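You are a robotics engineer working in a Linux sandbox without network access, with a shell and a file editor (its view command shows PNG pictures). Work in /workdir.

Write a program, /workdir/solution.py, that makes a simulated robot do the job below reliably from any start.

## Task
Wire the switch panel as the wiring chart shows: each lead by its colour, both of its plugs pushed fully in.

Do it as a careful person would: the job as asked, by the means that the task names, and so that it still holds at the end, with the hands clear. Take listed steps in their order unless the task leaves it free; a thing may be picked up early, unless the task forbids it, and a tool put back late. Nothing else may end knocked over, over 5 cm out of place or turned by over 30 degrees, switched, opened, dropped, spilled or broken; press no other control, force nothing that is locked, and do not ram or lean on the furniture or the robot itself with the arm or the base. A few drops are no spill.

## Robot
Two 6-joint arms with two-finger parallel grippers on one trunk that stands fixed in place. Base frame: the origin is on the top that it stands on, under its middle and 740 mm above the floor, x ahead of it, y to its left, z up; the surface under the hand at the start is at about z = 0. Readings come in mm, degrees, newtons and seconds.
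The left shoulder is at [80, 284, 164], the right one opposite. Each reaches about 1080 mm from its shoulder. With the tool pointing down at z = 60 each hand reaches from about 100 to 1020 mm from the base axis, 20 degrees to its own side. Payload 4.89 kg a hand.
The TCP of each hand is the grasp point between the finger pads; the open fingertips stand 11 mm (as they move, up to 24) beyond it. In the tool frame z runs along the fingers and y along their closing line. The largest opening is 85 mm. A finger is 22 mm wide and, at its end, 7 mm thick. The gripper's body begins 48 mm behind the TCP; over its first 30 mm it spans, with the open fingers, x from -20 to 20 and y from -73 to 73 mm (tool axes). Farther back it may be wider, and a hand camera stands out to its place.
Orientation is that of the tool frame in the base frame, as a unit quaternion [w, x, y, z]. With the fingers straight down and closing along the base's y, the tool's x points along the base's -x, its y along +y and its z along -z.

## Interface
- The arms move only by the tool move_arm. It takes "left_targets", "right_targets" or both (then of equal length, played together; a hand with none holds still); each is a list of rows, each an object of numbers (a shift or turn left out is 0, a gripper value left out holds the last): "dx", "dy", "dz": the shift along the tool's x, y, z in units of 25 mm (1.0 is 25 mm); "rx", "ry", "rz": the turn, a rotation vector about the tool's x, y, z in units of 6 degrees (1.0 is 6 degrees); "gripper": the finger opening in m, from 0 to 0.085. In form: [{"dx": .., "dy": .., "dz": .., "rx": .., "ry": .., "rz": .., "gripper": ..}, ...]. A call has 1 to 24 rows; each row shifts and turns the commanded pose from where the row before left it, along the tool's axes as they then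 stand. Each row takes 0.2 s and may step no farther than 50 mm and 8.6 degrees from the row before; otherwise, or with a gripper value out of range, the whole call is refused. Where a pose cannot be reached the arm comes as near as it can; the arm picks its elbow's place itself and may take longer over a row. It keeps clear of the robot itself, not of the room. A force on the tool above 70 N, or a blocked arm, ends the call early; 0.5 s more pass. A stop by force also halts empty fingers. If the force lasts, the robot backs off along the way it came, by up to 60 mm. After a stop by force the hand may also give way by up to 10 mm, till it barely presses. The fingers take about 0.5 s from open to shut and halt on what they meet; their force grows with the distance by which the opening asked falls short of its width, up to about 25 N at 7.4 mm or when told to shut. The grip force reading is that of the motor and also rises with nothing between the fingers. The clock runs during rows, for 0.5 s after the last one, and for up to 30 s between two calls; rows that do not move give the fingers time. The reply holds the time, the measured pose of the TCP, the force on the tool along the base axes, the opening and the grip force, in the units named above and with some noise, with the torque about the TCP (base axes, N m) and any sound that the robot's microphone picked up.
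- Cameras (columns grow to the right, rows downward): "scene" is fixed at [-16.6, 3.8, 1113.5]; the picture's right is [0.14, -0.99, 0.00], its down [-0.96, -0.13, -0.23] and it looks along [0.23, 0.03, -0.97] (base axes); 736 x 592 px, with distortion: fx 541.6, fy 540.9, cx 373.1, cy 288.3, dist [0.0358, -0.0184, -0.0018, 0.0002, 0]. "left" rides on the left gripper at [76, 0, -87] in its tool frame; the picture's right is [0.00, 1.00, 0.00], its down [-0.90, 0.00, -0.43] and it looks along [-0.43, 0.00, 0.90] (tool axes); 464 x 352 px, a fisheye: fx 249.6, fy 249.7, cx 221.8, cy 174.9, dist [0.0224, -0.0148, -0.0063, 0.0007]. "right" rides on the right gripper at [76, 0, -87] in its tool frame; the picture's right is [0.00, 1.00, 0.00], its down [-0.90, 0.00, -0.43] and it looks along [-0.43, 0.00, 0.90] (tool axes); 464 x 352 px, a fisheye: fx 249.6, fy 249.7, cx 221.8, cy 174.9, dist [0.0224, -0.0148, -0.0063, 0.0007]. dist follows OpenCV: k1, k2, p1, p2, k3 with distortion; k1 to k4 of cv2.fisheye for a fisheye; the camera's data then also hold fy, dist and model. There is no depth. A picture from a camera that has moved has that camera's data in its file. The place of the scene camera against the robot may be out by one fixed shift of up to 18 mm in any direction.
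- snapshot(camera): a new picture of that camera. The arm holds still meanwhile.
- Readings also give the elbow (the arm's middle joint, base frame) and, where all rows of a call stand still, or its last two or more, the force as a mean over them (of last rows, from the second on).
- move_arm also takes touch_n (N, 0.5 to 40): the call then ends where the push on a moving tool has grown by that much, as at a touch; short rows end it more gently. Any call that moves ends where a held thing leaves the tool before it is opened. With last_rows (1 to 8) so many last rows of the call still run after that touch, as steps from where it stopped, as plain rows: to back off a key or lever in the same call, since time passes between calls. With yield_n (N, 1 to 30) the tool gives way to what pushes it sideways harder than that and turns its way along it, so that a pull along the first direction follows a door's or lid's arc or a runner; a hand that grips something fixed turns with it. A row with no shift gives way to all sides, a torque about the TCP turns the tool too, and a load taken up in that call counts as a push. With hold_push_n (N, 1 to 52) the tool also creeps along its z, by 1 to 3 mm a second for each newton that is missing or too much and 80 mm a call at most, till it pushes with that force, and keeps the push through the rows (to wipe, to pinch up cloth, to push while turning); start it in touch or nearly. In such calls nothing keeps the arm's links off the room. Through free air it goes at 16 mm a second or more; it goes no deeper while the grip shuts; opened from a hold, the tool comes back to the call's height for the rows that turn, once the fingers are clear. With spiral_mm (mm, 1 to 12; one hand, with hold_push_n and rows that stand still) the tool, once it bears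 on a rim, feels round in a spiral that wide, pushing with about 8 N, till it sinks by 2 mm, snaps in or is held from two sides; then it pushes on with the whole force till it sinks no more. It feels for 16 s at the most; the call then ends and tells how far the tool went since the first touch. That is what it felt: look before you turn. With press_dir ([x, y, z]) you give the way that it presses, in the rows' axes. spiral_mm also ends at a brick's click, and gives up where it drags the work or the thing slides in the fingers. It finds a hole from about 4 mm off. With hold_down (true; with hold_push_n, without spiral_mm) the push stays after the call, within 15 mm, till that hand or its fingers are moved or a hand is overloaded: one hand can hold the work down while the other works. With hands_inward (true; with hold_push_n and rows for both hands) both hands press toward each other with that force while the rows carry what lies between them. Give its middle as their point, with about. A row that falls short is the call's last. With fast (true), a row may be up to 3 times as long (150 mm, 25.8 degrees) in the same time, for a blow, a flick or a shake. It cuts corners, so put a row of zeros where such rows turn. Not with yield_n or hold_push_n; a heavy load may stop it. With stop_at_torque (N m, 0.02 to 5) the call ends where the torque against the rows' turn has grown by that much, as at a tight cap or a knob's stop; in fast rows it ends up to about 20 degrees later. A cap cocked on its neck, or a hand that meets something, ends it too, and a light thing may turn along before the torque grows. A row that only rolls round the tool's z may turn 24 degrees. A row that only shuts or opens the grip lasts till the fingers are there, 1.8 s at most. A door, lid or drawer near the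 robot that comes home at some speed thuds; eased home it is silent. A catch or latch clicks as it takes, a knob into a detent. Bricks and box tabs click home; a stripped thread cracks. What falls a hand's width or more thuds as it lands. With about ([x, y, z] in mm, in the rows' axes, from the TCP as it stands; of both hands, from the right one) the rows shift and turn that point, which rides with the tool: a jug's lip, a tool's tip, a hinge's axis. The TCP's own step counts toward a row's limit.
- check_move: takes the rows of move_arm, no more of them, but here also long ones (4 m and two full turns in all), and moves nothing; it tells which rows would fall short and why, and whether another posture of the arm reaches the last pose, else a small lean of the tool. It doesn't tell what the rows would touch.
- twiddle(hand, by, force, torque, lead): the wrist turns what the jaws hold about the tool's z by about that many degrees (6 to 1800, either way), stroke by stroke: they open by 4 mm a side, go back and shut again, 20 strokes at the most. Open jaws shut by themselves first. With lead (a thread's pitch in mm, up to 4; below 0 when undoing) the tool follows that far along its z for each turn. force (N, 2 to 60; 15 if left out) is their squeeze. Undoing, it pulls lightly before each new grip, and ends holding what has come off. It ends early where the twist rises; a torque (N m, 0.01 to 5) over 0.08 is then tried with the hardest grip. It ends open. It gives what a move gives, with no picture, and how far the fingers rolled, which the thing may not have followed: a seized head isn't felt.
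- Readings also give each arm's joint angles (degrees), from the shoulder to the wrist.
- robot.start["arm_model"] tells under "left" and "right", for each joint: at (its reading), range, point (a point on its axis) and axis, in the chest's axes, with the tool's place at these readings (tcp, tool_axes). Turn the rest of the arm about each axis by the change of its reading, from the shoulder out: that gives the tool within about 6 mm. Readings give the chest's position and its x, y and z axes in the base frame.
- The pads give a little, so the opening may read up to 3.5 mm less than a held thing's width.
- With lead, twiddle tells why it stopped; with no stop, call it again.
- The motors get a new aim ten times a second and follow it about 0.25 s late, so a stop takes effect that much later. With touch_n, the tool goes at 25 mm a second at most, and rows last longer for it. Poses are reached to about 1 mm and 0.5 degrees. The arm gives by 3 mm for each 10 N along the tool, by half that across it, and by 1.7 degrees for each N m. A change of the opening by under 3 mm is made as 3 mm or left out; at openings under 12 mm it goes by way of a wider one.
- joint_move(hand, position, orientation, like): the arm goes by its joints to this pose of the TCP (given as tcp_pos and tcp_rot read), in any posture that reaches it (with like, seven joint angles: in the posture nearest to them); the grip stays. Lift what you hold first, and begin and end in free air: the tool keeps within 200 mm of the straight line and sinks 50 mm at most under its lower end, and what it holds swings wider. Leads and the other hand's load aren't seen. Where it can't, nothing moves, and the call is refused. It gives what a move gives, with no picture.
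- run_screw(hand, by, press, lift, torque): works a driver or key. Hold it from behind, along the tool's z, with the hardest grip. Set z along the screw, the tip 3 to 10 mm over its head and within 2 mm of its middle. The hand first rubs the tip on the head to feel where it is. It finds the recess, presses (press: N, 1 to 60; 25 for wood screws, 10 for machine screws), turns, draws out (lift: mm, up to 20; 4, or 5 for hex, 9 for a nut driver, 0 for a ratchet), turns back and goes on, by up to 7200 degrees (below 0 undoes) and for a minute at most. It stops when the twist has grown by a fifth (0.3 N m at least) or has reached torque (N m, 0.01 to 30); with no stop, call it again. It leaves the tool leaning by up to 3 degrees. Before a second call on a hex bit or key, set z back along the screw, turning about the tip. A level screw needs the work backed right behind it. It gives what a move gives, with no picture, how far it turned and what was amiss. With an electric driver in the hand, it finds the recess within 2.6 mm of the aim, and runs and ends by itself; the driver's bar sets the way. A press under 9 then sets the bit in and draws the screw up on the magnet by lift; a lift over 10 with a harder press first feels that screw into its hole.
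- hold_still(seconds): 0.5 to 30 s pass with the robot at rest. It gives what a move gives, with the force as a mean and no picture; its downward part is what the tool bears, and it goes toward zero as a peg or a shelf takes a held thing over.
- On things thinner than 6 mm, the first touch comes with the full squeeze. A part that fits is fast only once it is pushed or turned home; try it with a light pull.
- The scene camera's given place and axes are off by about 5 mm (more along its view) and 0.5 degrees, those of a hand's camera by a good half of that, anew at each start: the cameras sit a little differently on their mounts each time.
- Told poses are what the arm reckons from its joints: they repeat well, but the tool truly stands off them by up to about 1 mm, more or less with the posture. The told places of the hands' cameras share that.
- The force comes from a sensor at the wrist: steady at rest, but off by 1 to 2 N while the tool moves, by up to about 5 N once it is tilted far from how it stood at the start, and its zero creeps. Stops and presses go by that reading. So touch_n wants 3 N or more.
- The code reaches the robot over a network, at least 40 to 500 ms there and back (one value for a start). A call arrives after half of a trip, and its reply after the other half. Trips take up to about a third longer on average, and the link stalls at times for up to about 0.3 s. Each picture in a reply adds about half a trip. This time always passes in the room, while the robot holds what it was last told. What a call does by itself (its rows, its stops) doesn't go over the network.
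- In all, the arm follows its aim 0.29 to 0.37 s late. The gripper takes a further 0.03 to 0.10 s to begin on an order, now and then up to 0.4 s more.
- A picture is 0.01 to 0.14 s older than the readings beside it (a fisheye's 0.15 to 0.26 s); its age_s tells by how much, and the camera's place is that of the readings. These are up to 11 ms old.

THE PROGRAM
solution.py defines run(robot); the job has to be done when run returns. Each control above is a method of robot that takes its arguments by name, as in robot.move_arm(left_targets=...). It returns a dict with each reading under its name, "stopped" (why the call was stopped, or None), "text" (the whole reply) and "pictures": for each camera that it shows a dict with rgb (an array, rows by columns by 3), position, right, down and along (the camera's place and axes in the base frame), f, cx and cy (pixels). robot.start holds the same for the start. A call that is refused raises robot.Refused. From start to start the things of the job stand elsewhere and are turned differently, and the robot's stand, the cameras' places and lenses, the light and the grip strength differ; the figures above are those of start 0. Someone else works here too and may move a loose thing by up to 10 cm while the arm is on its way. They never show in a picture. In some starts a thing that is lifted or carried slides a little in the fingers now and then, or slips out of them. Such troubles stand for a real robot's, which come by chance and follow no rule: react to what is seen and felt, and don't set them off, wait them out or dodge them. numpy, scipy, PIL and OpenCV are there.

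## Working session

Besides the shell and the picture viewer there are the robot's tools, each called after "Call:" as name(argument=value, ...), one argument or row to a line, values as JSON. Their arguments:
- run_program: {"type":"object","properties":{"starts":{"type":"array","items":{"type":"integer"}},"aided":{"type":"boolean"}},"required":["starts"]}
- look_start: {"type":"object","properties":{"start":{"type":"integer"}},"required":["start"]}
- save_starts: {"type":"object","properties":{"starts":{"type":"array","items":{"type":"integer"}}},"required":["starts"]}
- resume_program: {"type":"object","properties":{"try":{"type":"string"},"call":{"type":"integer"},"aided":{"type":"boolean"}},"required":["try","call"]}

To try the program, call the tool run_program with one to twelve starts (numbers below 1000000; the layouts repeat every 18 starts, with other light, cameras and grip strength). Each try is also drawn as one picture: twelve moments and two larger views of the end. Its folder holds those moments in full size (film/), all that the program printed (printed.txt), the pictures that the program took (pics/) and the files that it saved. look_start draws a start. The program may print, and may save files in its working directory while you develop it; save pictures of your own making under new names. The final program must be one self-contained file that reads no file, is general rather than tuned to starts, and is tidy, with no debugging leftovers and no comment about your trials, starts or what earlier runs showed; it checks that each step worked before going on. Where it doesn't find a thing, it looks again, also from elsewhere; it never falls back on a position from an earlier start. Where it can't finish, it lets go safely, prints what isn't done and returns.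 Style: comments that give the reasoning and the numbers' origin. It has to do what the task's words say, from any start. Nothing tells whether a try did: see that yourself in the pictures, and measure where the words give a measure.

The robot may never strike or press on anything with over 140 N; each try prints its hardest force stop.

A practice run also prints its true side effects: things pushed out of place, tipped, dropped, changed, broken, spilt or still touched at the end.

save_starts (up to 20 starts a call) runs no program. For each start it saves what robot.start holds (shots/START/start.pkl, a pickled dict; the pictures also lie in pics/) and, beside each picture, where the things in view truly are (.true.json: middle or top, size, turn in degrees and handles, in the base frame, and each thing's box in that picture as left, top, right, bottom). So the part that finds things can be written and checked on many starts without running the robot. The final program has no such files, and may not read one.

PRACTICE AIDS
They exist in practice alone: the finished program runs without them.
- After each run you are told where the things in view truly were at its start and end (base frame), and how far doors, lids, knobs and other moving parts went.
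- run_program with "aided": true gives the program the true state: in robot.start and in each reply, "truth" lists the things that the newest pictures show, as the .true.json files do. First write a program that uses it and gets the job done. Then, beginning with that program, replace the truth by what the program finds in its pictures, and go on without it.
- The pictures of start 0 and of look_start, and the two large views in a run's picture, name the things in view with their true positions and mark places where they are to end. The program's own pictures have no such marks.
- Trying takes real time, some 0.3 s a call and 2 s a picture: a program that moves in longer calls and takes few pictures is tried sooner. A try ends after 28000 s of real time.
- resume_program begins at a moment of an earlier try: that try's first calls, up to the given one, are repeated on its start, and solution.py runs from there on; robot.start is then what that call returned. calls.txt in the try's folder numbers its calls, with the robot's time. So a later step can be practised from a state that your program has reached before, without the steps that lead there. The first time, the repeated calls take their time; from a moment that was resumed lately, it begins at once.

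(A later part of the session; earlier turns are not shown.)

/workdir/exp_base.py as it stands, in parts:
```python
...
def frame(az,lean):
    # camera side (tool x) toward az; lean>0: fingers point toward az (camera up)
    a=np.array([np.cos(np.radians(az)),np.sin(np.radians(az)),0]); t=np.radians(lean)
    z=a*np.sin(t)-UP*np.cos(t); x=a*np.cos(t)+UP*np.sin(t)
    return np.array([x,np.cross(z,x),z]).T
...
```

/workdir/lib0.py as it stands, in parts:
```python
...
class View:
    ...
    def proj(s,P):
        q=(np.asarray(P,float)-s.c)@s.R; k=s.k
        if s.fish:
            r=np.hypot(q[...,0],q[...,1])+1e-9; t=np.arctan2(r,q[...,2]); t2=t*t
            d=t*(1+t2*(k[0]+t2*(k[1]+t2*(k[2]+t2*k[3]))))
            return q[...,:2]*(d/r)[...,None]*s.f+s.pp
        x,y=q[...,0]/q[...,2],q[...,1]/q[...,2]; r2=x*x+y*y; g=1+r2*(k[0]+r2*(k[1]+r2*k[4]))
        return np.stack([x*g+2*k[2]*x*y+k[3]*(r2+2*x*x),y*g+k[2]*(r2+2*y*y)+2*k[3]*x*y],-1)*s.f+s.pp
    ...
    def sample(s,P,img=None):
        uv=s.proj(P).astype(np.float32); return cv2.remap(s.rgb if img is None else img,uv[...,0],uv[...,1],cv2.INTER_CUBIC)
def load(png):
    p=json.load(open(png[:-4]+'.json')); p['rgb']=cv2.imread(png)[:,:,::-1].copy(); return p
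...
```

Call:
run_program(
  starts=[0],
  aided=true,
)

```text
start 0: the program ran to its end; ended at 75 s after 60 calls; force stops 0; side effects: sp orange b is still touched; picture: runs/005_start0/film.png
truly, at the start (base frame, mm): brown lead middle [98.0, 196.0, 3.0]; brown plug middle [97.0, 110.0, 6.0], turned -73.0 degrees; brown plug middle [139.0, 121.0, 6.0], turned -81.0 degrees; red lead middle [101.0, -234.0, 3.0]; red plug middle [89.0, -149.0, 6.0], turned -97.0 degrees; red plug middle [133.0, -154.0, 6.0], turned -95.0 degrees; blue lead middle [296.0, 257.0, 5.0]; blue plug middle [286.0, 173.0, 6.0], turned -161.0 degrees; blue plug middle [330.0, 181.0, 6.0], turned 1.0 degrees; orange lead middle [266.0, -320.0, 3.0]; orange plug middle [266.0, -234.0, 6.0], turned -111.0 degrees; orange plug middle [309.0, -246.0, 6.0], turned -107.0 degrees; yellow lead middle [291.0, 326.0, 3.0]; yellow plug middle [276.0, 242.0, 6.0], turned -80.0 degrees; yellow plug middle [320.0, 246.0, 6.0], turned -137.0 degrees; purple lead middle [428.0, -370.0, 3.0]
truly, at the end (base frame, mm): brown lead middle [98.0, 196.0, 3.0]; brown plug middle [97.0, 110.0, 6.0], turned -73.0 degrees; brown plug middle [139.0, 121.0, 6.0], turned -81.0 degrees; red lead middle [101.0, -234.0, 3.0]; red plug middle [89.0, -149.0, 6.0], turned -97.0 degrees; red plug middle [133.0, -154.0, 6.0], turned -95.0 degrees; blue lead middle [296.0, 257.0, 5.0]; blue plug middle [286.0, 173.0, 6.0], turned -161.0 degrees; blue plug middle [330.0, 181.0, 6.0], turned 1.0 degrees; orange lead middle [288.0, -176.0, 228.0]; orange plug middle [285.0, -164.0, 81.0], turned 6.0 degrees; orange plug middle [331.0, -184.0, 340.0], turned 91.0 degrees; yellow lead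 middle [291.0, 326.0, 3.0]; yellow plug middle [276.0, 242.0, 6.0], turned -80.0 degrees; yellow plug middle [320.0, 246.0, 6.0], turned -137.0 degrees; purple lead middle [428.0, -370.0, 3.0]
 -246.0, 336.0], 90)]
    28.3 [([285.0, -295.0, 79.0], 4), ([308.0, -246.0, 336.0], 90)]
    29.7 [([285.0, -295.0, 79.0], 4), ([308.0, -246.0, 336.0], 90)]
go [ 330. -200.  350.] 33.3 None [330.5, -200.3, 349.6] [-0.001, 0.002, 1.0, -0.003] F [-0.7, -0.1, 0.1] T [0.0, -0.11, 0.0] w 12.1 25.0 []
    34.6 [([275.0, -206.0, 73.0], 3), ([331.0, -201.0, 330.0], 89)]
    35.9 [([276.0, -199.0, 73.0], 3), ([331.0, -201.0, 330.0], 89)]
    37.2 [([276.0, -199.0, 73.0], 3), ([331.0, -201.0, 330.0], 89)]
    38.5 [([276.0, -199.0, 73.0], 3), ([331.0, -201.0, 330.0], 89)]
    39.7 [([276.0, -199.0, 73.0], 3), ([331.0, -201.0, 330.0], 89)]
    41.0 [([276.0, -199.0, 73.0], 3), ([331.0, -201.0, 330.0], 89)]
    42.3 [([276.0, -199.0, 73.0], 3), ([331.0, -201.0, 330.0], 89)]
    43.5 [([276.0, -199.0, 73.0], 3), ([331.0, -201.0, 330.0], 89)]
    44.8 [([276.0, -199.0, 73.0], 3), ([331.0, -201.0, 330.0], 89)]
    46.1 [([276.0, -199.0, 73.0], 3), ([331.0, -201.0, 330.0], 89)]
    46.1 [([276.0, -199.0, 73.0], 3), ([331.0, -201.0, 330.0], 89)]
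go [ 330. -200.  350.] 48.9 None [329.9, -199.6, 350.6] [-0.42, 0.001, 0.907, 0.0] F [0.7, 3.8, -0.3] T [-0.39, 0.12, 0.43] w 12.1 24.7 []
    50.2 [([265.0, -196.0, 113.0], 4), ([316.0, -200.0, 337.0], 40)]
    51.5 [([265.0, -196.0, 113.0], 4), ([316.0, -200.0, 337.0], 40)]
    52.8 [([265.0, -196.0, 113.0], 4), ([316.0, -200.0, 337.0], 40)]
    54.0 [([265.0, -196.0, 113.0], 4), ([316.0, -200.0, 337.0], 40)]
    55.3 [([265.0, -196.0, 113.0], 4), ([316.0, -200.0, 337.0], 40)]
    56.6 [([265.0, -196.0, 113.0], 4), ([316.0, -200.0, 337.0], 40)]
    56.6 [([265.0, -196.0, 113.0], 4), ([316.0, -200.0, 337.0], 40)]
go [ 330. -200.  350.] 60.0 None [330.0, -199.2, 349.9] [0.257, -0.001, 0.966, 0.001] F [0.6, -1.9, 0.9] T [0.21, 0.17, 0.15] w 12.1 25.2 []
    61.3 [([306.0, -195.0, 56.0], 2), ([340.0, -199.0, 333.0], 119)]
    62.6 [([309.0, -195.0, 56.0], 3), ([340.0, -199.0, 333.0], 119)]
    63.9 [([309.0, -195.0, 56.0], 3), ([340.0, -199.0, 333.0], 119)]
    65.1 [([309.0, -195.0, 56.0], 3), ([340.0, -199.0, 333.0], 119)]
    66.4 [([309.0, -195.0, 56.0], 3), ([340.0, -199.0, 333.0], 119)]
    67.7 [([309.0, -195.0, 56.0], 3), ([340.0, -199.0, 333.0], 119)]
    67.7 [([309.0, -195.0, 56.0], 3), ([340.0, -199.0, 333.0], 119)]
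go [ 330. -200.  350.] 71.1 None [330.2, -200.7, 349.7] [-0.001, 0.0, 0.866, 0.501] F [0.0, 0.4, 1.0] T [-0.24, 0.04, -0.03] w 12.1 24.9 []
    74.7 [([285.0, -164.0, 81.0], 3), ([331.0, -184.0, 340.0], 90)]
```

```bash
cd /workdir; sed -n 7,14p runs/005_start0/printed.txt | cut -c1-200; ls runs/005_start0/pics/*.png | xargs -n1 basename | tr '\n' ' '; python3 mont.py 005 4 0.85 11 27-90
```

```text
go [ 308.7 -247.   355. ] 18.1 None [307.7, -246.5, 354.3] [0.002, -0.598, 0.802, 0.002] F [0.1, -0.6, -0.3] T [0.08, 0.03, -0.01] w 12.1 24.7 []
    18.1 [([274.0, -251.0, 84.0], 17), ([308.0, -246.0, 335.0], 90)]
    19.6 [([282.0, -284.0, 79.0], 7), ([308.0, -246.0, 336.0], 90)]
    19.6 [([283.0, -286.0, 79.0], 7), ([308.0, -246.0, 336.0], 90)]
    21.0 [([285.0, -294.0, 79.0], 5), ([308.0, -246.0, 336.0], 90)]
    21.0 [([285.0, -295.0, 79.0], 4), ([308.0, -246.0, 336.0], 90)]
    22.5 [([285.0, -295.0, 79.0], 4), ([308.0, -246.0, 336.0], 90)]
    22.5 [([285.0, -295.0, 79.0], 4), ([308.0, -246.0, 336.0], 90)]
000_left.png 000_right.png 000_scene.png 011_left.png 013_left.png 015_left.png 017_left.png 020_left.png 022_left.png 024_left.png 026_left.png 029_right.png 030_scene.png 045_right.png 046_left.png 056_right.png 057_left.png 067_right.png 068_left.png 072_right.png 073_left.png 
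```

View /workdir/v/a.png

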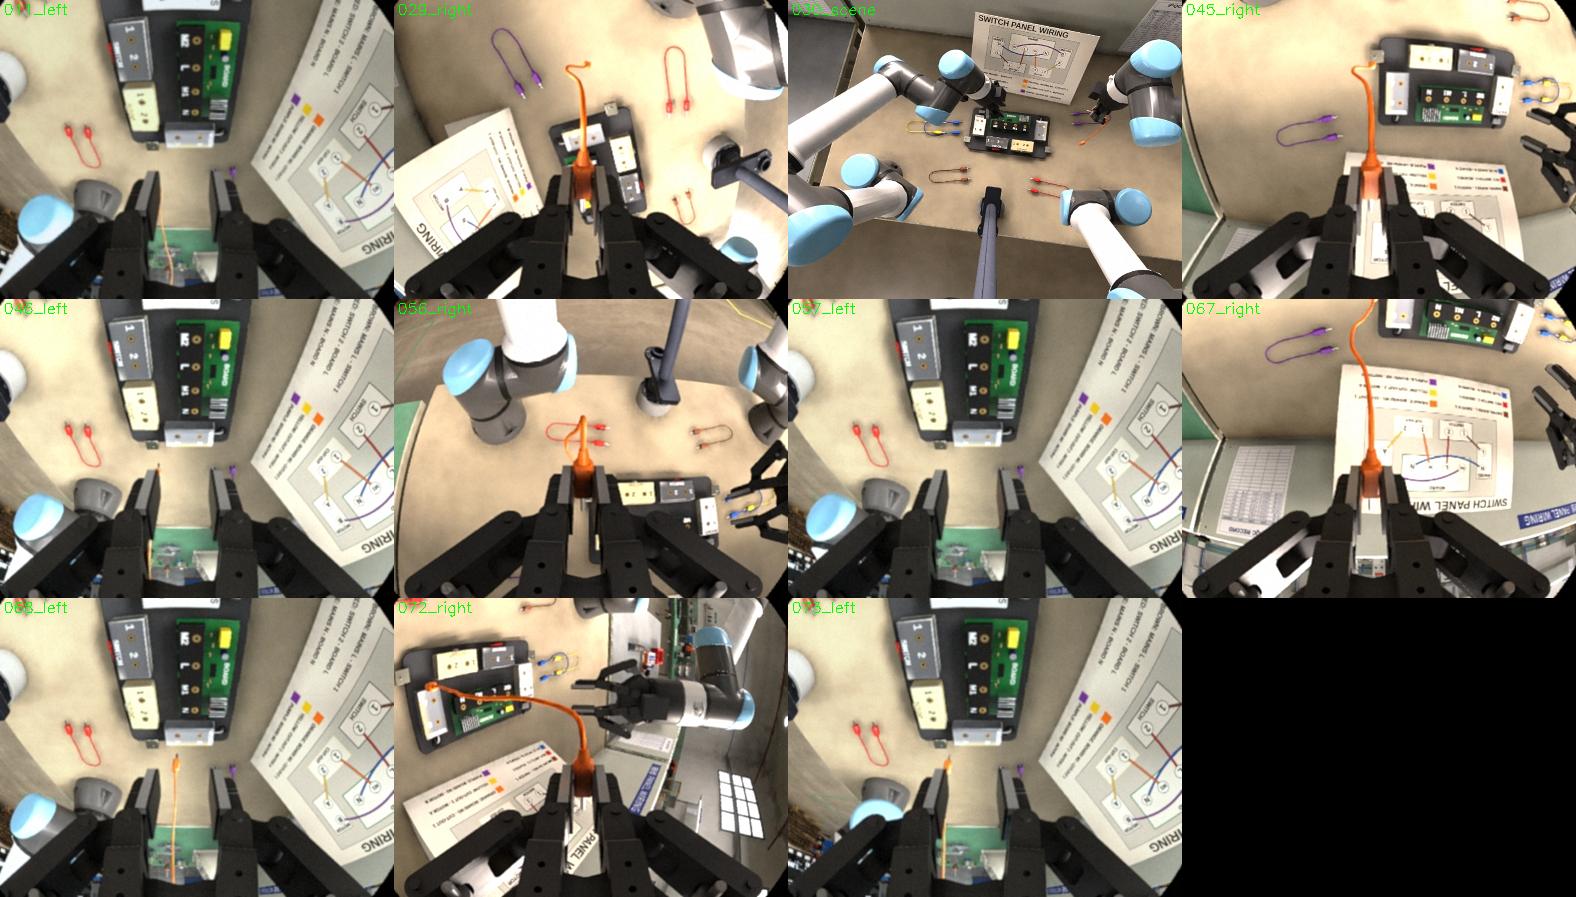

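```bash
cd /workdir; cat > t3.py <<'EOF'
from lib0 import *
S={i:pickle.load(open(f'shots/{i}/start.pkl','rb')) for i in range(18)}
V={i:View(S[i]['pictures']['scene']) for i in S}
def ray(v,uv):
    K=np.array([[v.f[0],0,v.pp[0]],[0,v.f[1],v.pp[1]],[0,0,1]]); m=cv2.undistortPoints(np.array([[uv]],float),K,v.k)[0,0]; return v.R@np.r_[m,1]
SO=np.array([(-112,-38),(-112,0),(-61,-78),(-23,-78),(37,-78),(75,-78),(114,-28),(114,10),(-57,0),(-19,0),(19,0),(57,0)],float)
v=View(load('runs/002_start0/pics/002_right.png'))
g=np.arange(-150,150,2.); h=np.arange(-112,52,2.)
T=v.sample(np.stack(np.broadcast_arrays(341+h[:,None],-30+g[None],26),-1))
for i in S:
    best=(-1,)
    for th in range(-30,31):
        R=Rot.from_euler('z',th,degrees=True).as_matrix(); a=np.arange(-300,300,2.)
        G=np.stack(np.broadcast_arrays(a[:,None],a[None],0),-1)@R.T+[300,0,26]
        c=cv2.matchTemplate(V[i].sample(G),T,cv2.TM_CCOEFF_NORMED); k=np.unravel_index(c.argmax(),c.shape)
        if c.max()>best[0]: best=(round(c.max(),2),th,(R@[a[k[0]]+112,a[k[1]]+150,0]+[300,0,0]).round())
    print(i,best)
ims=[]
for i in (8,13,7,10):
    x=np.arange(-250,200,1.); z=np.arange(450,-20,-1.)
    im=V[i].sample(np.stack(np.broadcast_arrays(x[None],0,z[:,None]),-1))[:,:,::-1].copy()
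    for k in range(-200,200,50): cv2.putText(im,str(k),(k+250,465),0,.35,(0,0,255)); im[::4,k+250]=(0,0,255)
    for k in range(0,450,50): cv2.putText(im,str(k),(0,450-k),0,.35,(0,0,255)); im[450-k,::4]=(0,0,255)
    ims.append(im)
cv2.imwrite('v/a.png',np.hstack(ims))
EOF
python3 t3.py
```

```text
0 (np.float32(0.94), 0, array([342., -36.,   0.]))
1 (np.float32(0.89), 0, array([336., -38.,   0.]))
2 (np.float32(0.82), 1, array([338., -11.,   0.]))
3 (np.float32(0.87), 0, array([350.,  20.,   0.]))
4 (np.float32(0.89), 0, array([346., -26.,   0.]))
5 (np.float32(0.94), 1, array([342., -91.,   0.]))
6 (np.float32(0.76), 1, array([350., -25.,   0.]))
7 (np.float32(0.84), 0, array([364., -32.,   0.]))
8 (np.float32(0.82), 0, array([358., -26.,   0.]))
9 (np.float32(0.94), 0, array([328., -44.,   0.]))
10 (np.float32(0.88), 0, array([364., -82.,   0.]))
11 (np.float32(0.93), 0, array([356.,  72.,   0.]))
12 (np.float32(0.94), 1, array([351.,  79.,   0.]))
13 (np.float32(0.87), 0, array([344., -20.,   0.]))
14 (np.float32(0.92), 1, array([348., -19.,   0.]))
15 (np.float32(0.91), 0, array([244., -16.,   0.]))
16 (np.float32(0.92), 1, array([351., -41.,   0.]))
17 (np.float32(0.92), 1, array([341., -35.,   0.]))
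```

View /workdir/v/a.png

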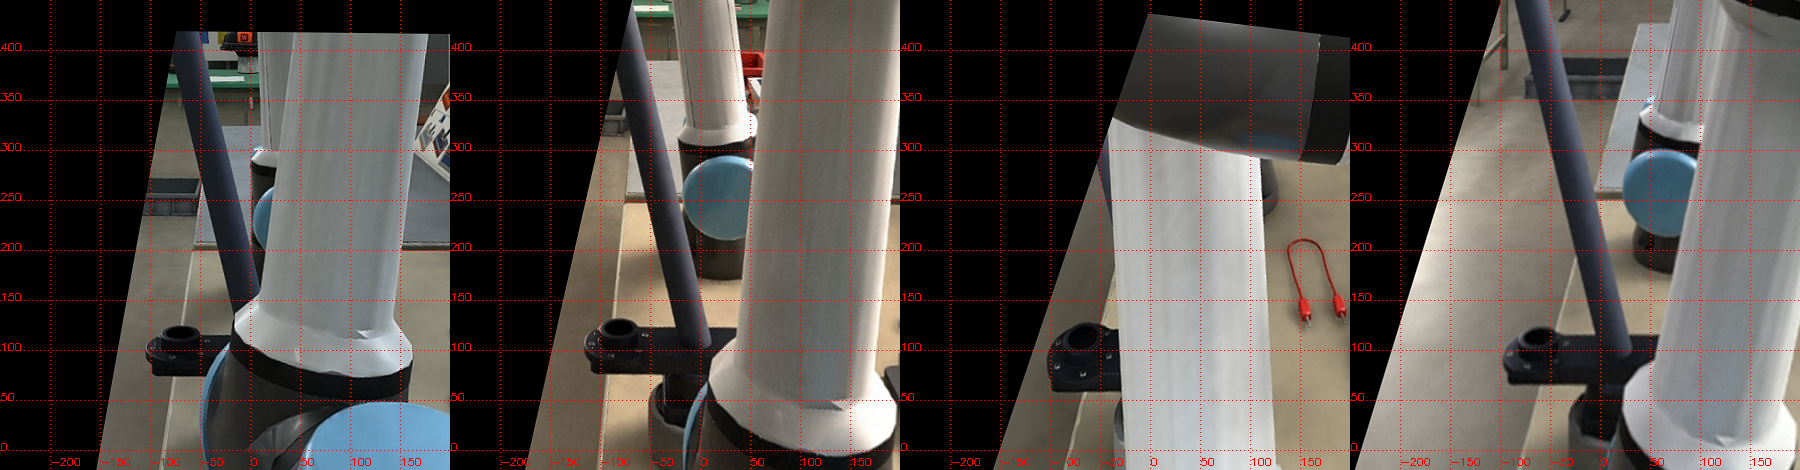

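```bash
cd /workdir; cat > src/a_head.py <<'EOF'
"""Wire the switch panel as its chart shows."""
import itertools
from collections import namedtuple

import cv2
import numpy as np
from scipy.optimize import least_squares, linear_sum_assignment
from scipy.spatial.transform import Rotation

# Lengths are in mm, angles in degrees, forces in N.

# The legend of the wiring chart.
WIRING = {
    "brown": ("MAINS L", "SWITCH 1"),
    "red": ("SWITCH 2", "BOARD L"),
    "blue": ("MAINS N", "BOARD N"),
    "orange": ("BOARD M1", "CUT-OUT 1"),
    "yellow": ("CUT-OUT 2", "MOTOR A"),
    "purple": ("BOARD M2", "MOTOR B"),
}

# The panel, triangulated from hand-camera pictures. Its frame lies on the bench
# under the middle of the BOARD row, x toward the chart, y toward MAINS.
SOCKET_TOP = 30.0
SOCKETS = {
    "MAINS L": (-38, 112), "MAINS N": (0, 112),
    "SWITCH 1": (-78, 61), "SWITCH 2": (-78, 23),
    "CUT-OUT 1": (-78, -37), "CUT-OUT 2": (-78, -75),
    "MOTOR A": (-28, -114), "MOTOR B": (10, -114),
    "BOARD M2": (0, 57), "BOARD L": (0, 19), "BOARD M1": (0, -19), "BOARD N": (0, -57),
}
SOCKET_POINTS = np.array([(x, y, SOCKET_TOP) for x, y in SOCKETS.values()])

# A plug, along its axis from the middle of its square body.
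PLUG_WIDTH = 12.0
PLUG_FACE = 12.0
PLUG_TIP = 24.0
PLUG_BOOT = -22.0

# The hand, in its tool frame.
FINGERTIP = np.array([0.0, 0.0, 23.5])
CAMERA = np.array([76.0, 0.0, -87.0])

HANDS = ("left", "right")
SIDE = {"left": 1.0, "right": -1.0}
OTHER = {"left": "right", "right": "left"}
UP = np.array([0.0, 0.0, 1.0])


class Trouble(Exception):
    """A step did not work; the caller decides how to go on."""


# ---------------------------------------------------------------- geometry

def unit(v):
    v = np.asarray(v, float)
    return v / (np.linalg.norm(v, axis=-1, keepdims=True) + 1e-12)


def wrap(angle, period=360.0):
    return (angle + period / 2) % period - period / 2


def heading(azimuth):
    return np.array([np.cos(np.radians(azimuth)), np.sin(np.radians(azimuth)), 0.0])


def azimuth_of(v):
    return float(np.degrees(np.arctan2(v[1], v[0])))


def turn(vector):
    """Rotation matrix of a rotation vector in degrees."""
    return cv2.Rodrigues(np.radians(np.asarray(vector, float)))[0]


def turn_vector(matrix):
    return np.degrees(Rotation.from_matrix(matrix).as_rotvec())


def grid(xs, ys, z):
    return np.stack(np.broadcast_arrays(xs[:, None], ys[None, :], float(z)), -1)


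class Pose(namedtuple("Pose", "p R")):
    """A frame: its origin, and its axes as columns."""

    def out(self, points):
        return np.asarray(points, float) @ self.R.T + self.p

    def into(self, points):
        return (np.asarray(points, float) - self.p) @ self.R

    def then(self, inner):
        return Pose(self.out(inner.p), self.R @ inner.R)

    def seen_from(self, frame):
        return Pose(frame.into(self.p), frame.R.T @ self.R)

    def shifted(self, shift):
        return Pose(self.p + shift, self.R)


def tool_axes(azimuth, pitch=0.0):
    """Fingers down with the camera on the side `azimuth`, then swung toward that side by `pitch`."""
    x = heading(azimuth)
    return np.column_stack([x, np.cross(-UP, x), -UP]) @ turn([0, pitch, 0])


def placing(local, point, axes):
    """The tool pose with these axes that has its point `local` at `point`."""
    return Pose(np.asarray(point, float) - axes @ local, axes)


def aiming(point, distance, axes, off_axis=12.0):
    """The tool pose whose camera sees `point`, `off_axis` from the tool's z (the fingers are at 30)."""
    sight = turn([0, -off_axis, 0])[:, 2]
    return placing(CAMERA + distance * sight, point, axes)


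# ----------------------------------------------------------------- cameras

class View:
    """A hand camera's picture with its fisheye geometry."""

    def __init__(self, picture, mount=np.zeros(6)):
        self.rgb = np.ascontiguousarray(picture["rgb"])
        axes = np.column_stack([picture["right"], picture["down"], picture["along"]])
        self.told = Pose(np.array(picture["position"], float), Rotation.from_matrix(axes).as_matrix())
        self.focal = np.array([picture["f"], picture["fy"]])
        self.centre = np.array([picture["cx"], picture["cy"]])
        self.series = np.r_[np.asarray(picture["dist"], float)[3::-1], 1.0]
        self.remount(mount)

    def remount(self, mount):
        """Correct the told pose by the mount's error: a shift and a turn in the camera's axes."""
        self.pose = self.told.then(Pose(mount[:3], turn(mount[3:])))

    def project(self, points):
        q = self.pose.into(points)
        r = np.hypot(q[..., 0], q[..., 1]) + 1e-9
        angle = np.arctan2(r, q[..., 2])
        scale = angle * np.polyval(self.series, np.minimum(angle, 1.3) ** 2) / r
        return q[..., :2] * scale[..., None] * self.focal + self.centre

    def rays(self, pixels):
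        m = (np.asarray(pixels, float) - self.centre) / self.focal
        angle = radius = np.linalg.norm(m, axis=-1, keepdims=True) + 1e-9
        for _ in range(6):
            angle = radius / np.polyval(self.series, angle ** 2)
        return np.concatenate([m * np.sin(angle) / radius, np.cos(angle)], -1) @ self.pose.R.T

    def on_level(self, pixels, z):
        rays = self.rays(pixels)
        return self.pose.p + rays * (z - self.pose.p[2]) / rays[..., 2:]

    def sample(self, points, image=None):
        """The picture's values at points of the room; zero outside of it."""
        return pixels_at(self.rgb if image is None else image, self.project(points))

    def shows(self, points, margin=6):
        u, v = np.moveaxis(self.project(points), -1, 0)
        return (u > margin) & (u < self.rgb.shape[1] - margin) & (v > margin) & (v < self.rgb.shape[0] - margin)


def pixels_at(image, pixels):
    flat = pixels.astype(np.float32).reshape(-1, pixels.shape[-2], 2)
    values = cv2.remap(image.astype(np.float32, copy=False), flat[..., 0], flat[..., 1], cv2.INTER_LINEAR)
    return values.reshape(pixels.shape[:-1] + image.shape[2:])


EOF
cat > src/b_arm.py <<'EOF'
# ------------------------------------------------------ arms and obstacles

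def balls(start, end, radius, count):
    return np.column_stack([np.linspace(start, end, count), np.full(count, float(radius))])


def gap(a, b):
    """The least distance between two sets of balls (rows of x, y, z, radius)."""
    return float((np.linalg.norm(a[:, None, :3] - b[None, :, :3], axis=-1) - a[:, None, 3] - b[None, :, 3]).min())


# The hand as balls, fingers nearly shut. The robot's own guard leaves the cameras
# out and lets one hand meet the other, so these are checked here.
HAND_BALLS = np.vstack(
    [balls((0, s * 14, 12), (0, s * 18, -18), 13, 3) for s in (1, -1)]      # fingers
    + [balls((0, s * 26, -36), (0, s * 45, -66), 19, 3) for s in (1, -1)]   # their linkage
    + [balls((0, 0, -90), (0, 0, -255), 43, 6),                             # body and last wrist link
       balls((50, 0, -116), (65, 0, -113), 12, 2),                          # camera bracket
       balls((82, 0, -100), (82, 0, -100), 23, 1)])                         # camera
# The mast between the arms: foot, foot plate and the pole that leans back.
MAST_BALLS = np.vstack([balls((0, 0, 15), (0, 0, 15), 52, 1), balls((-90, 0, 95), (75, 0, 95), 33, 7),
                        balls((0, 0, 100), (-190, 0, 900), 22, 25)])


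class Arm:
    """Closed-form kinematics of one arm, elbow up, with its sizes from robot.start["arm_model"]."""

    def __init__(self, model, chest):
        points, axes = np.array(model["point"], float), np.array(model["axis"], float)
        across = axes[1]

        def length(a, b):
            return float(np.linalg.norm(np.cross(a - b, across)))

        self.base = np.asarray(chest, float) + points[0]
        self.offset = float((points[5] - points[0]) @ across)
        self.upper = length(points[3], points[1])
        self.fore = length(points[4], points[3])
        self.link = abs(float((points[6] - points[5]) @ axes[5]))
        self.hand = abs(float((np.array(model["tcp"]) - points[5]) @ axes[6]))
        self.most_bend = model["range"][3][1] - 3.0
        self.most_roll = model["range"][6][1] - 2.0

    def wrist(self, pose):
        """Wrist centre, the azimuth of the arm's plane, the axis of the fifth joint and the tool's roll."""
        x, _, z = pose.R.T
        centre = pose.p - self.hand * z
        out = centre - self.base
        share = np.clip(self.offset / np.hypot(out[0], out[1]), -1, 1)
        swing = azimuth_of(out) - np.degrees(np.arcsin(share))
        fifth = unit(np.cross(heading(swing + 90), z))
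        roll = np.degrees(np.arctan2(np.cross(x, fifth) @ z, x @ fifth))
        return centre, swing, fifth, roll

    def shape(self, pose):
        """The arm as balls (its root, the moving rest) and its clearance from itself; None out of reach."""
        centre, swing, fifth, roll = self.wrist(pose)
        ahead, side = heading(swing), heading(swing + 90) * self.offset
        fourth = centre + self.link * fifth - side
        r, h = (fourth - self.base) @ ahead, fourth[2] - self.base[2]
        span = np.hypot(r, h)
        bend = (span ** 2 - self.upper ** 2 - self.fore ** 2) / (2 * self.upper * self.fore)
        if abs(roll) > self.most_roll or r < 0 or not np.cos(np.radians(self.most_bend)) < bend < 0.97:
            return None
        rise = np.arctan2(h, r) + np.arccos((span ** 2 + self.upper ** 2 - self.fore ** 2) / (2 * span * self.upper))
        elbow = self.base + self.upper * (np.cos(rise) * ahead + np.sin(rise) * UP)
        root = np.vstack([balls(self.base * (1, 1, 0.2), self.base, 72, 4),
                          balls(self.base, self.base + 1.15 * side, 66, 4),
                          balls(self.base + side, elbow + side, 55, 10)])
        hand = np.column_stack([pose.out(HAND_BALLS[:, :3]), HAND_BALLS[:, 3]])
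        wrist = np.vstack([balls(fourth, fourth + side, 44, 4), balls(fourth + side, centre, 44, 3)])
        fore = np.vstack([balls(elbow + 1.1 * side, elbow, 66, 4), balls(elbow, fourth, 45, 10)])
        own = min(gap(np.vstack([hand, wrist]), root), gap(hand, fore))
        return root, np.vstack([hand, wrist, fore]), own

    def line(self, start, end, step, step_turn):
        """Poses from start to end: straight, and turning the way that the wrist's stop allows."""
        spins, tilts = [], []
        for pose in (start, end):
            axis = np.cross(-UP, pose.R[:, 2])
            tilt = unit(axis) * np.degrees(np.arctan2(np.linalg.norm(axis), -pose.R[2, 2]))
            _, swing, _, roll = self.wrist(pose)
            near = 180 + swing + roll
            spins.append(near + wrap(azimuth_of(turn(-tilt) @ pose.R[:, 0]) - near))
            tilts.append(tilt)
        tips = start.out(FINGERTIP), end.out(FINGERTIP)
        angle = abs(spins[1] - spins[0]) + np.linalg.norm(tilts[1] - tilts[0])
        count = max(np.linalg.norm(tips[1] - tips[0]) / step, angle / step_turn)

        def at(t):
            axes = turn(tilts[0] + t * (tilts[1] - tilts[0])) @ tool_axes(spins[0] + t * (spins[1] - spins[0]))
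            return placing(FINGERTIP, tips[0] + t * (tips[1] - tips[0]), axes)

        return at, count


EOF
cat > t4.py <<'EOF'
exec(open('src/a_head.py').read()+open('src/b_arm.py').read())
import pickle,json
np.set_printoptions(precision=2,suppress=True,linewidth=170)
ims=[]
for i in range(18):
    s=pickle.load(open(f'shots/{i}/start.pkl','rb'))
    t=json.load(open(f'shots/{i}/pics/000_scene.true.json'))['things']
    rgb=s['pictures']['scene']['rgb']; hsv=cv2.cvtColor(rgb.astype(np.float32)/255,cv2.COLOR_RGB2HSV); o={}
    for x in t:
        if 'plug' in x['name']:
            l,tp,r,b=x['box']; h=hsv[max(tp,0):b+1,max(l,0):r+1].reshape(-1,3)
            if len(h)<10: continue
            k=h[np.argsort(-h[:,1])[:len(h)//3]]; k[:,0]=wrap(k[:,0]-140)+140; m=np.median(k,0)
            if m[1]>.4: o[x['name'][:3]]='%4d %.2f %.2f'%tuple(m)
            if x['name'][:3]=='yel': o['tab']='%4d %.2f %.2f'%tuple(np.median(hsv[max(tp-20,0):b+20,max(l-20,0):r+20].reshape(-1,3),0))
    print(i,' | '.join(k+o.get(k,' '*14) for k in ['red','bro','ora','yel','blu','pur','tab']))
    if i in (11,12):
        import lib0
        v=lib0.View(s['pictures']['scene']); im=rgb[:,:,::-1].copy()
        for h in HANDS:
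            a=Arm(s['arm_model'][h],s['chest position']); P=Pose(*lib0.pose(s,h)); root,rest,own=a.shape(P); print(vars(a),a.wrist(P),s[h+'_joint angles'],own)
            for b in np.vstack([root,rest,MAST_BALLS]):
                u=v.proj(b[:3]); cv2.circle(im,tuple(u.astype(int).tolist()),int(b[3]*v.f[0]/((b[:3]-v.c)@v.R[:,2])),(0,255,0),1)
        ims.append(im)
cv2.imwrite('v/a.png',np.hstack(ims))
EOF
python3 t4.py
```

```text
0 red   4 0.80 0.86 | bro  19 0.63 0.53 | ora  22 0.83 0.84 | yel  48 0.79 0.86 | blu 221 0.64 0.67 | pur               | tab  32 0.31 0.62
1 red   3 0.71 0.87 | bro  19 0.58 0.65 | ora  24 0.70 0.92 | yel  48 0.73 0.70 | blu 219 0.48 0.35 | pur               | tab  38 0.25 0.62
2 red   1 0.68 0.72 | bro  17 0.54 0.54 | ora  19 0.85 0.50 | yel  45 0.75 0.38 | blu 223 0.66 0.59 | pur 277 0.56 0.40 | tab  35 0.17 0.56Traceback (most recent call last):
  File "/workdir/t4.py", line 11, in <module>
    l,tp,r,b=x['box']; h=hsv[max(tp,0):b+1,max(l,0):r+1].reshape(-1,3)
             ~^^^^^^^
KeyError: 'box'
```

View /workdir/v/a.png

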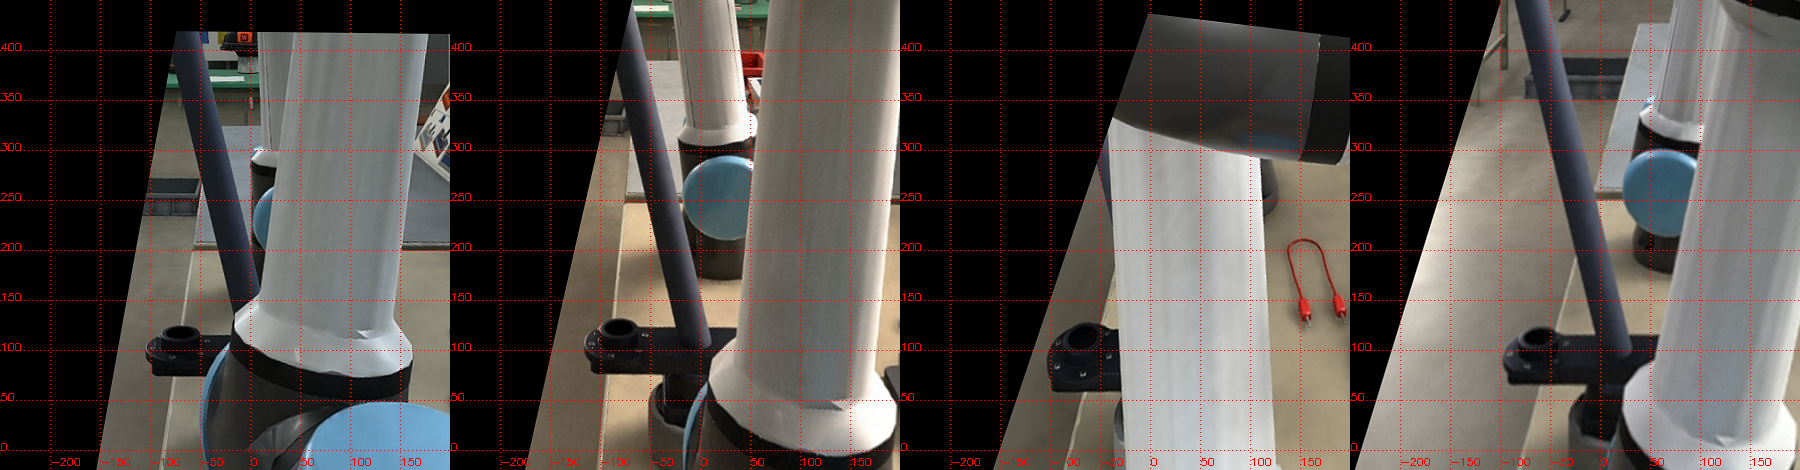

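```bash
cd /workdir; sed -i "s/if 'plug' in x\['name'\]:/if 'plug' in x['name'] and 'box' in x:/" t4.py; python3 t4.py | cut -c1-330
```

```text
0 red   4 0.80 0.86 | bro  19 0.63 0.53 | ora  22 0.83 0.84 | yel  48 0.79 0.86 | blu 221 0.64 0.67 | pur               | tab  32 0.31 0.62
1 red   3 0.71 0.87 | bro  19 0.58 0.65 | ora  24 0.70 0.92 | yel  48 0.73 0.70 | blu 219 0.48 0.35 | pur               | tab  38 0.25 0.62
2 red   1 0.68 0.72 | bro  17 0.54 0.54 | ora  19 0.85 0.50 | yel  45 0.75 0.38 | blu 223 0.66 0.59 | pur 277 0.56 0.40 | tab  35 0.17 0.56
3 red   4 0.79 0.85 | bro  21 0.57 0.54 | ora  24 0.86 0.97 | yel  46 0.82 0.78 | blu 220 0.60 0.64 | pur               | tab  37 0.31 0.59
4 red   5 0.73 0.60 | bro               | ora  21 0.79 0.54 | yel  46 0.76 0.44 | blu 220 0.63 0.59 | pur 285 0.49 0.26 | tab  43 0.29 0.43
5 red   4 0.81 0.72 | bro  19 0.62 0.48 | ora  23 0.79 0.69 | yel  43 0.81 0.44 | blu 222 0.65 0.51 | pur               | tab  33 0.35 0.33
6 red               | bro  19 0.67 0.53 | ora  20 0.85 0.58 | yel  45 0.88 0.74 | blu 219 0.73 0.65 | pur               | tab  36 0.33 0.47
7 red   3 0.79 0.71 | bro  20 0.68 0.43 | ora  22 0.80 0.57 | yel  48 0.85 0.67 | blu 219 0.76 0.65 | pur 279 0.56 0.32 | tab  42 0.24 0.45
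8 red   2 0.73 0.54 | bro               | ora  21 0.83 0.59 | yel  49 0.80 0.33 | blu 221 0.72 0.30 | pur               | tab  48 0.17 0.39
9 red   3 0.78 0.80 | bro  18 0.53 0.48 | ora  22 0.82 0.87 | yel  46 0.80 0.64 | blu 222 0.66 0.70 | pur               | tab  34 0.26 0.40
10 red   2 0.76 0.55 | bro               | ora  22 0.77 0.75 | yel  45 0.70 0.44 | blu 221 0.61 0.72 | pur 276 0.52 0.42 | tab  42 0.18 0.47
11 red   6 0.74 0.54 | bro  19 0.59 0.34 | ora  21 0.78 0.68 | yel  44 0.71 0.71 | blu 222 0.62 0.56 | pur               | tab  34 0.29 0.49
{'base': array([ 60.1, 420.1, 164.1]), 'offset': -133.98692000000003, 'upper': 425.0292826369948, 'fore': 392.0114443593217, 'link': 99.95672000000005, 'hand': 241.97858, 'most_bend': 161.0, 'most_roll': 173.0} (array([571.1 , 552.  , 564.28]), np.float64(29.180811713894308), array([-0.87, -0.49, -0.  ]), np.float64(-29.18081171
{'base': array([  60.1, -419.9,  164.1]), 'offset': 134.00303000000002, 'upper': 425.0334275094941, 'fore': 392.04318219248955, 'link': 100.02841999999997, 'hand': 242.06264, 'most_bend': 161.0, 'most_roll': 173.0} (array([560.4 , -22.58, 507.86]), np.float64(26.347421150781756), array([-0.9 , -0.44, -0.  ]), np.float64(-26.4620
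12 red   6 0.76 0.71 | bro  23 0.58 0.54 | ora  25 0.79 0.81 | yel  47 0.71 0.62 | blu 220 0.58 0.57 | pur               | tab  41 0.28 0.45
{'base': array([ 60.1, 420. , 164.1]), 'offset': -134.02803, 'upper': 425.042550918211, 'fore': 392.01169504319756, 'link': 100.03486000000002, 'hand': 241.98148, 'most_bend': 161.0, 'most_roll': 173.0} (array([560.7 , 530.3 , 538.68]), np.float64(27.58266259583224), array([-0.89, -0.46, -0.  ]), np.float64(-27.697254116661245))
{'base': array([  60.1, -420. ,  164.1]), 'offset': 134.03915999999998, 'upper': 425.06725596160237, 'fore': 391.95606762654194, 'link': 99.96979999999996, 'hand': 242.06289, 'most_bend': 161.0, 'most_roll': 173.0} (array([472.62, -37.9 , 538.66]), np.float64(29.01693140443541), array([-0.87, -0.49, -0.  ]), np.float64(-29.01688
13 red   4 0.83 0.44 | bro               | ora  20 0.81 0.57 | yel  44 0.76 0.56 | blu 222 0.53 0.68 | pur               | tab  35 0.30 0.51
14 red   3 0.71 0.74 | bro  23 0.42 0.55 | ora  25 0.74 0.75 | yel  55 0.61 0.61 | blu 222 0.61 0.64 | pur               | tab  53 0.13 0.52
15 red   4 0.80 0.73 | bro  20 0.65 0.47 | ora  22 0.85 0.75 | yel  44 0.82 0.64 | blu 220 0.66 0.51 | pur               | tab  33 0.33 0.47
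16 red   4 0.79 0.55 | bro  24 0.62 0.38 | ora  25 0.81 0.65 | yel  51 0.78 0.58 | blu 218 0.70 0.42 | pur               | tab  51 0.23 0.37
17 red   6 0.78 0.72 | bro  22 0.58 0.45 | ora  23 0.82 0.73 | yel  44 0.80 0.30 | blu 220 0.59 0.57 | pur               | tab  37 0.38 0.27
```

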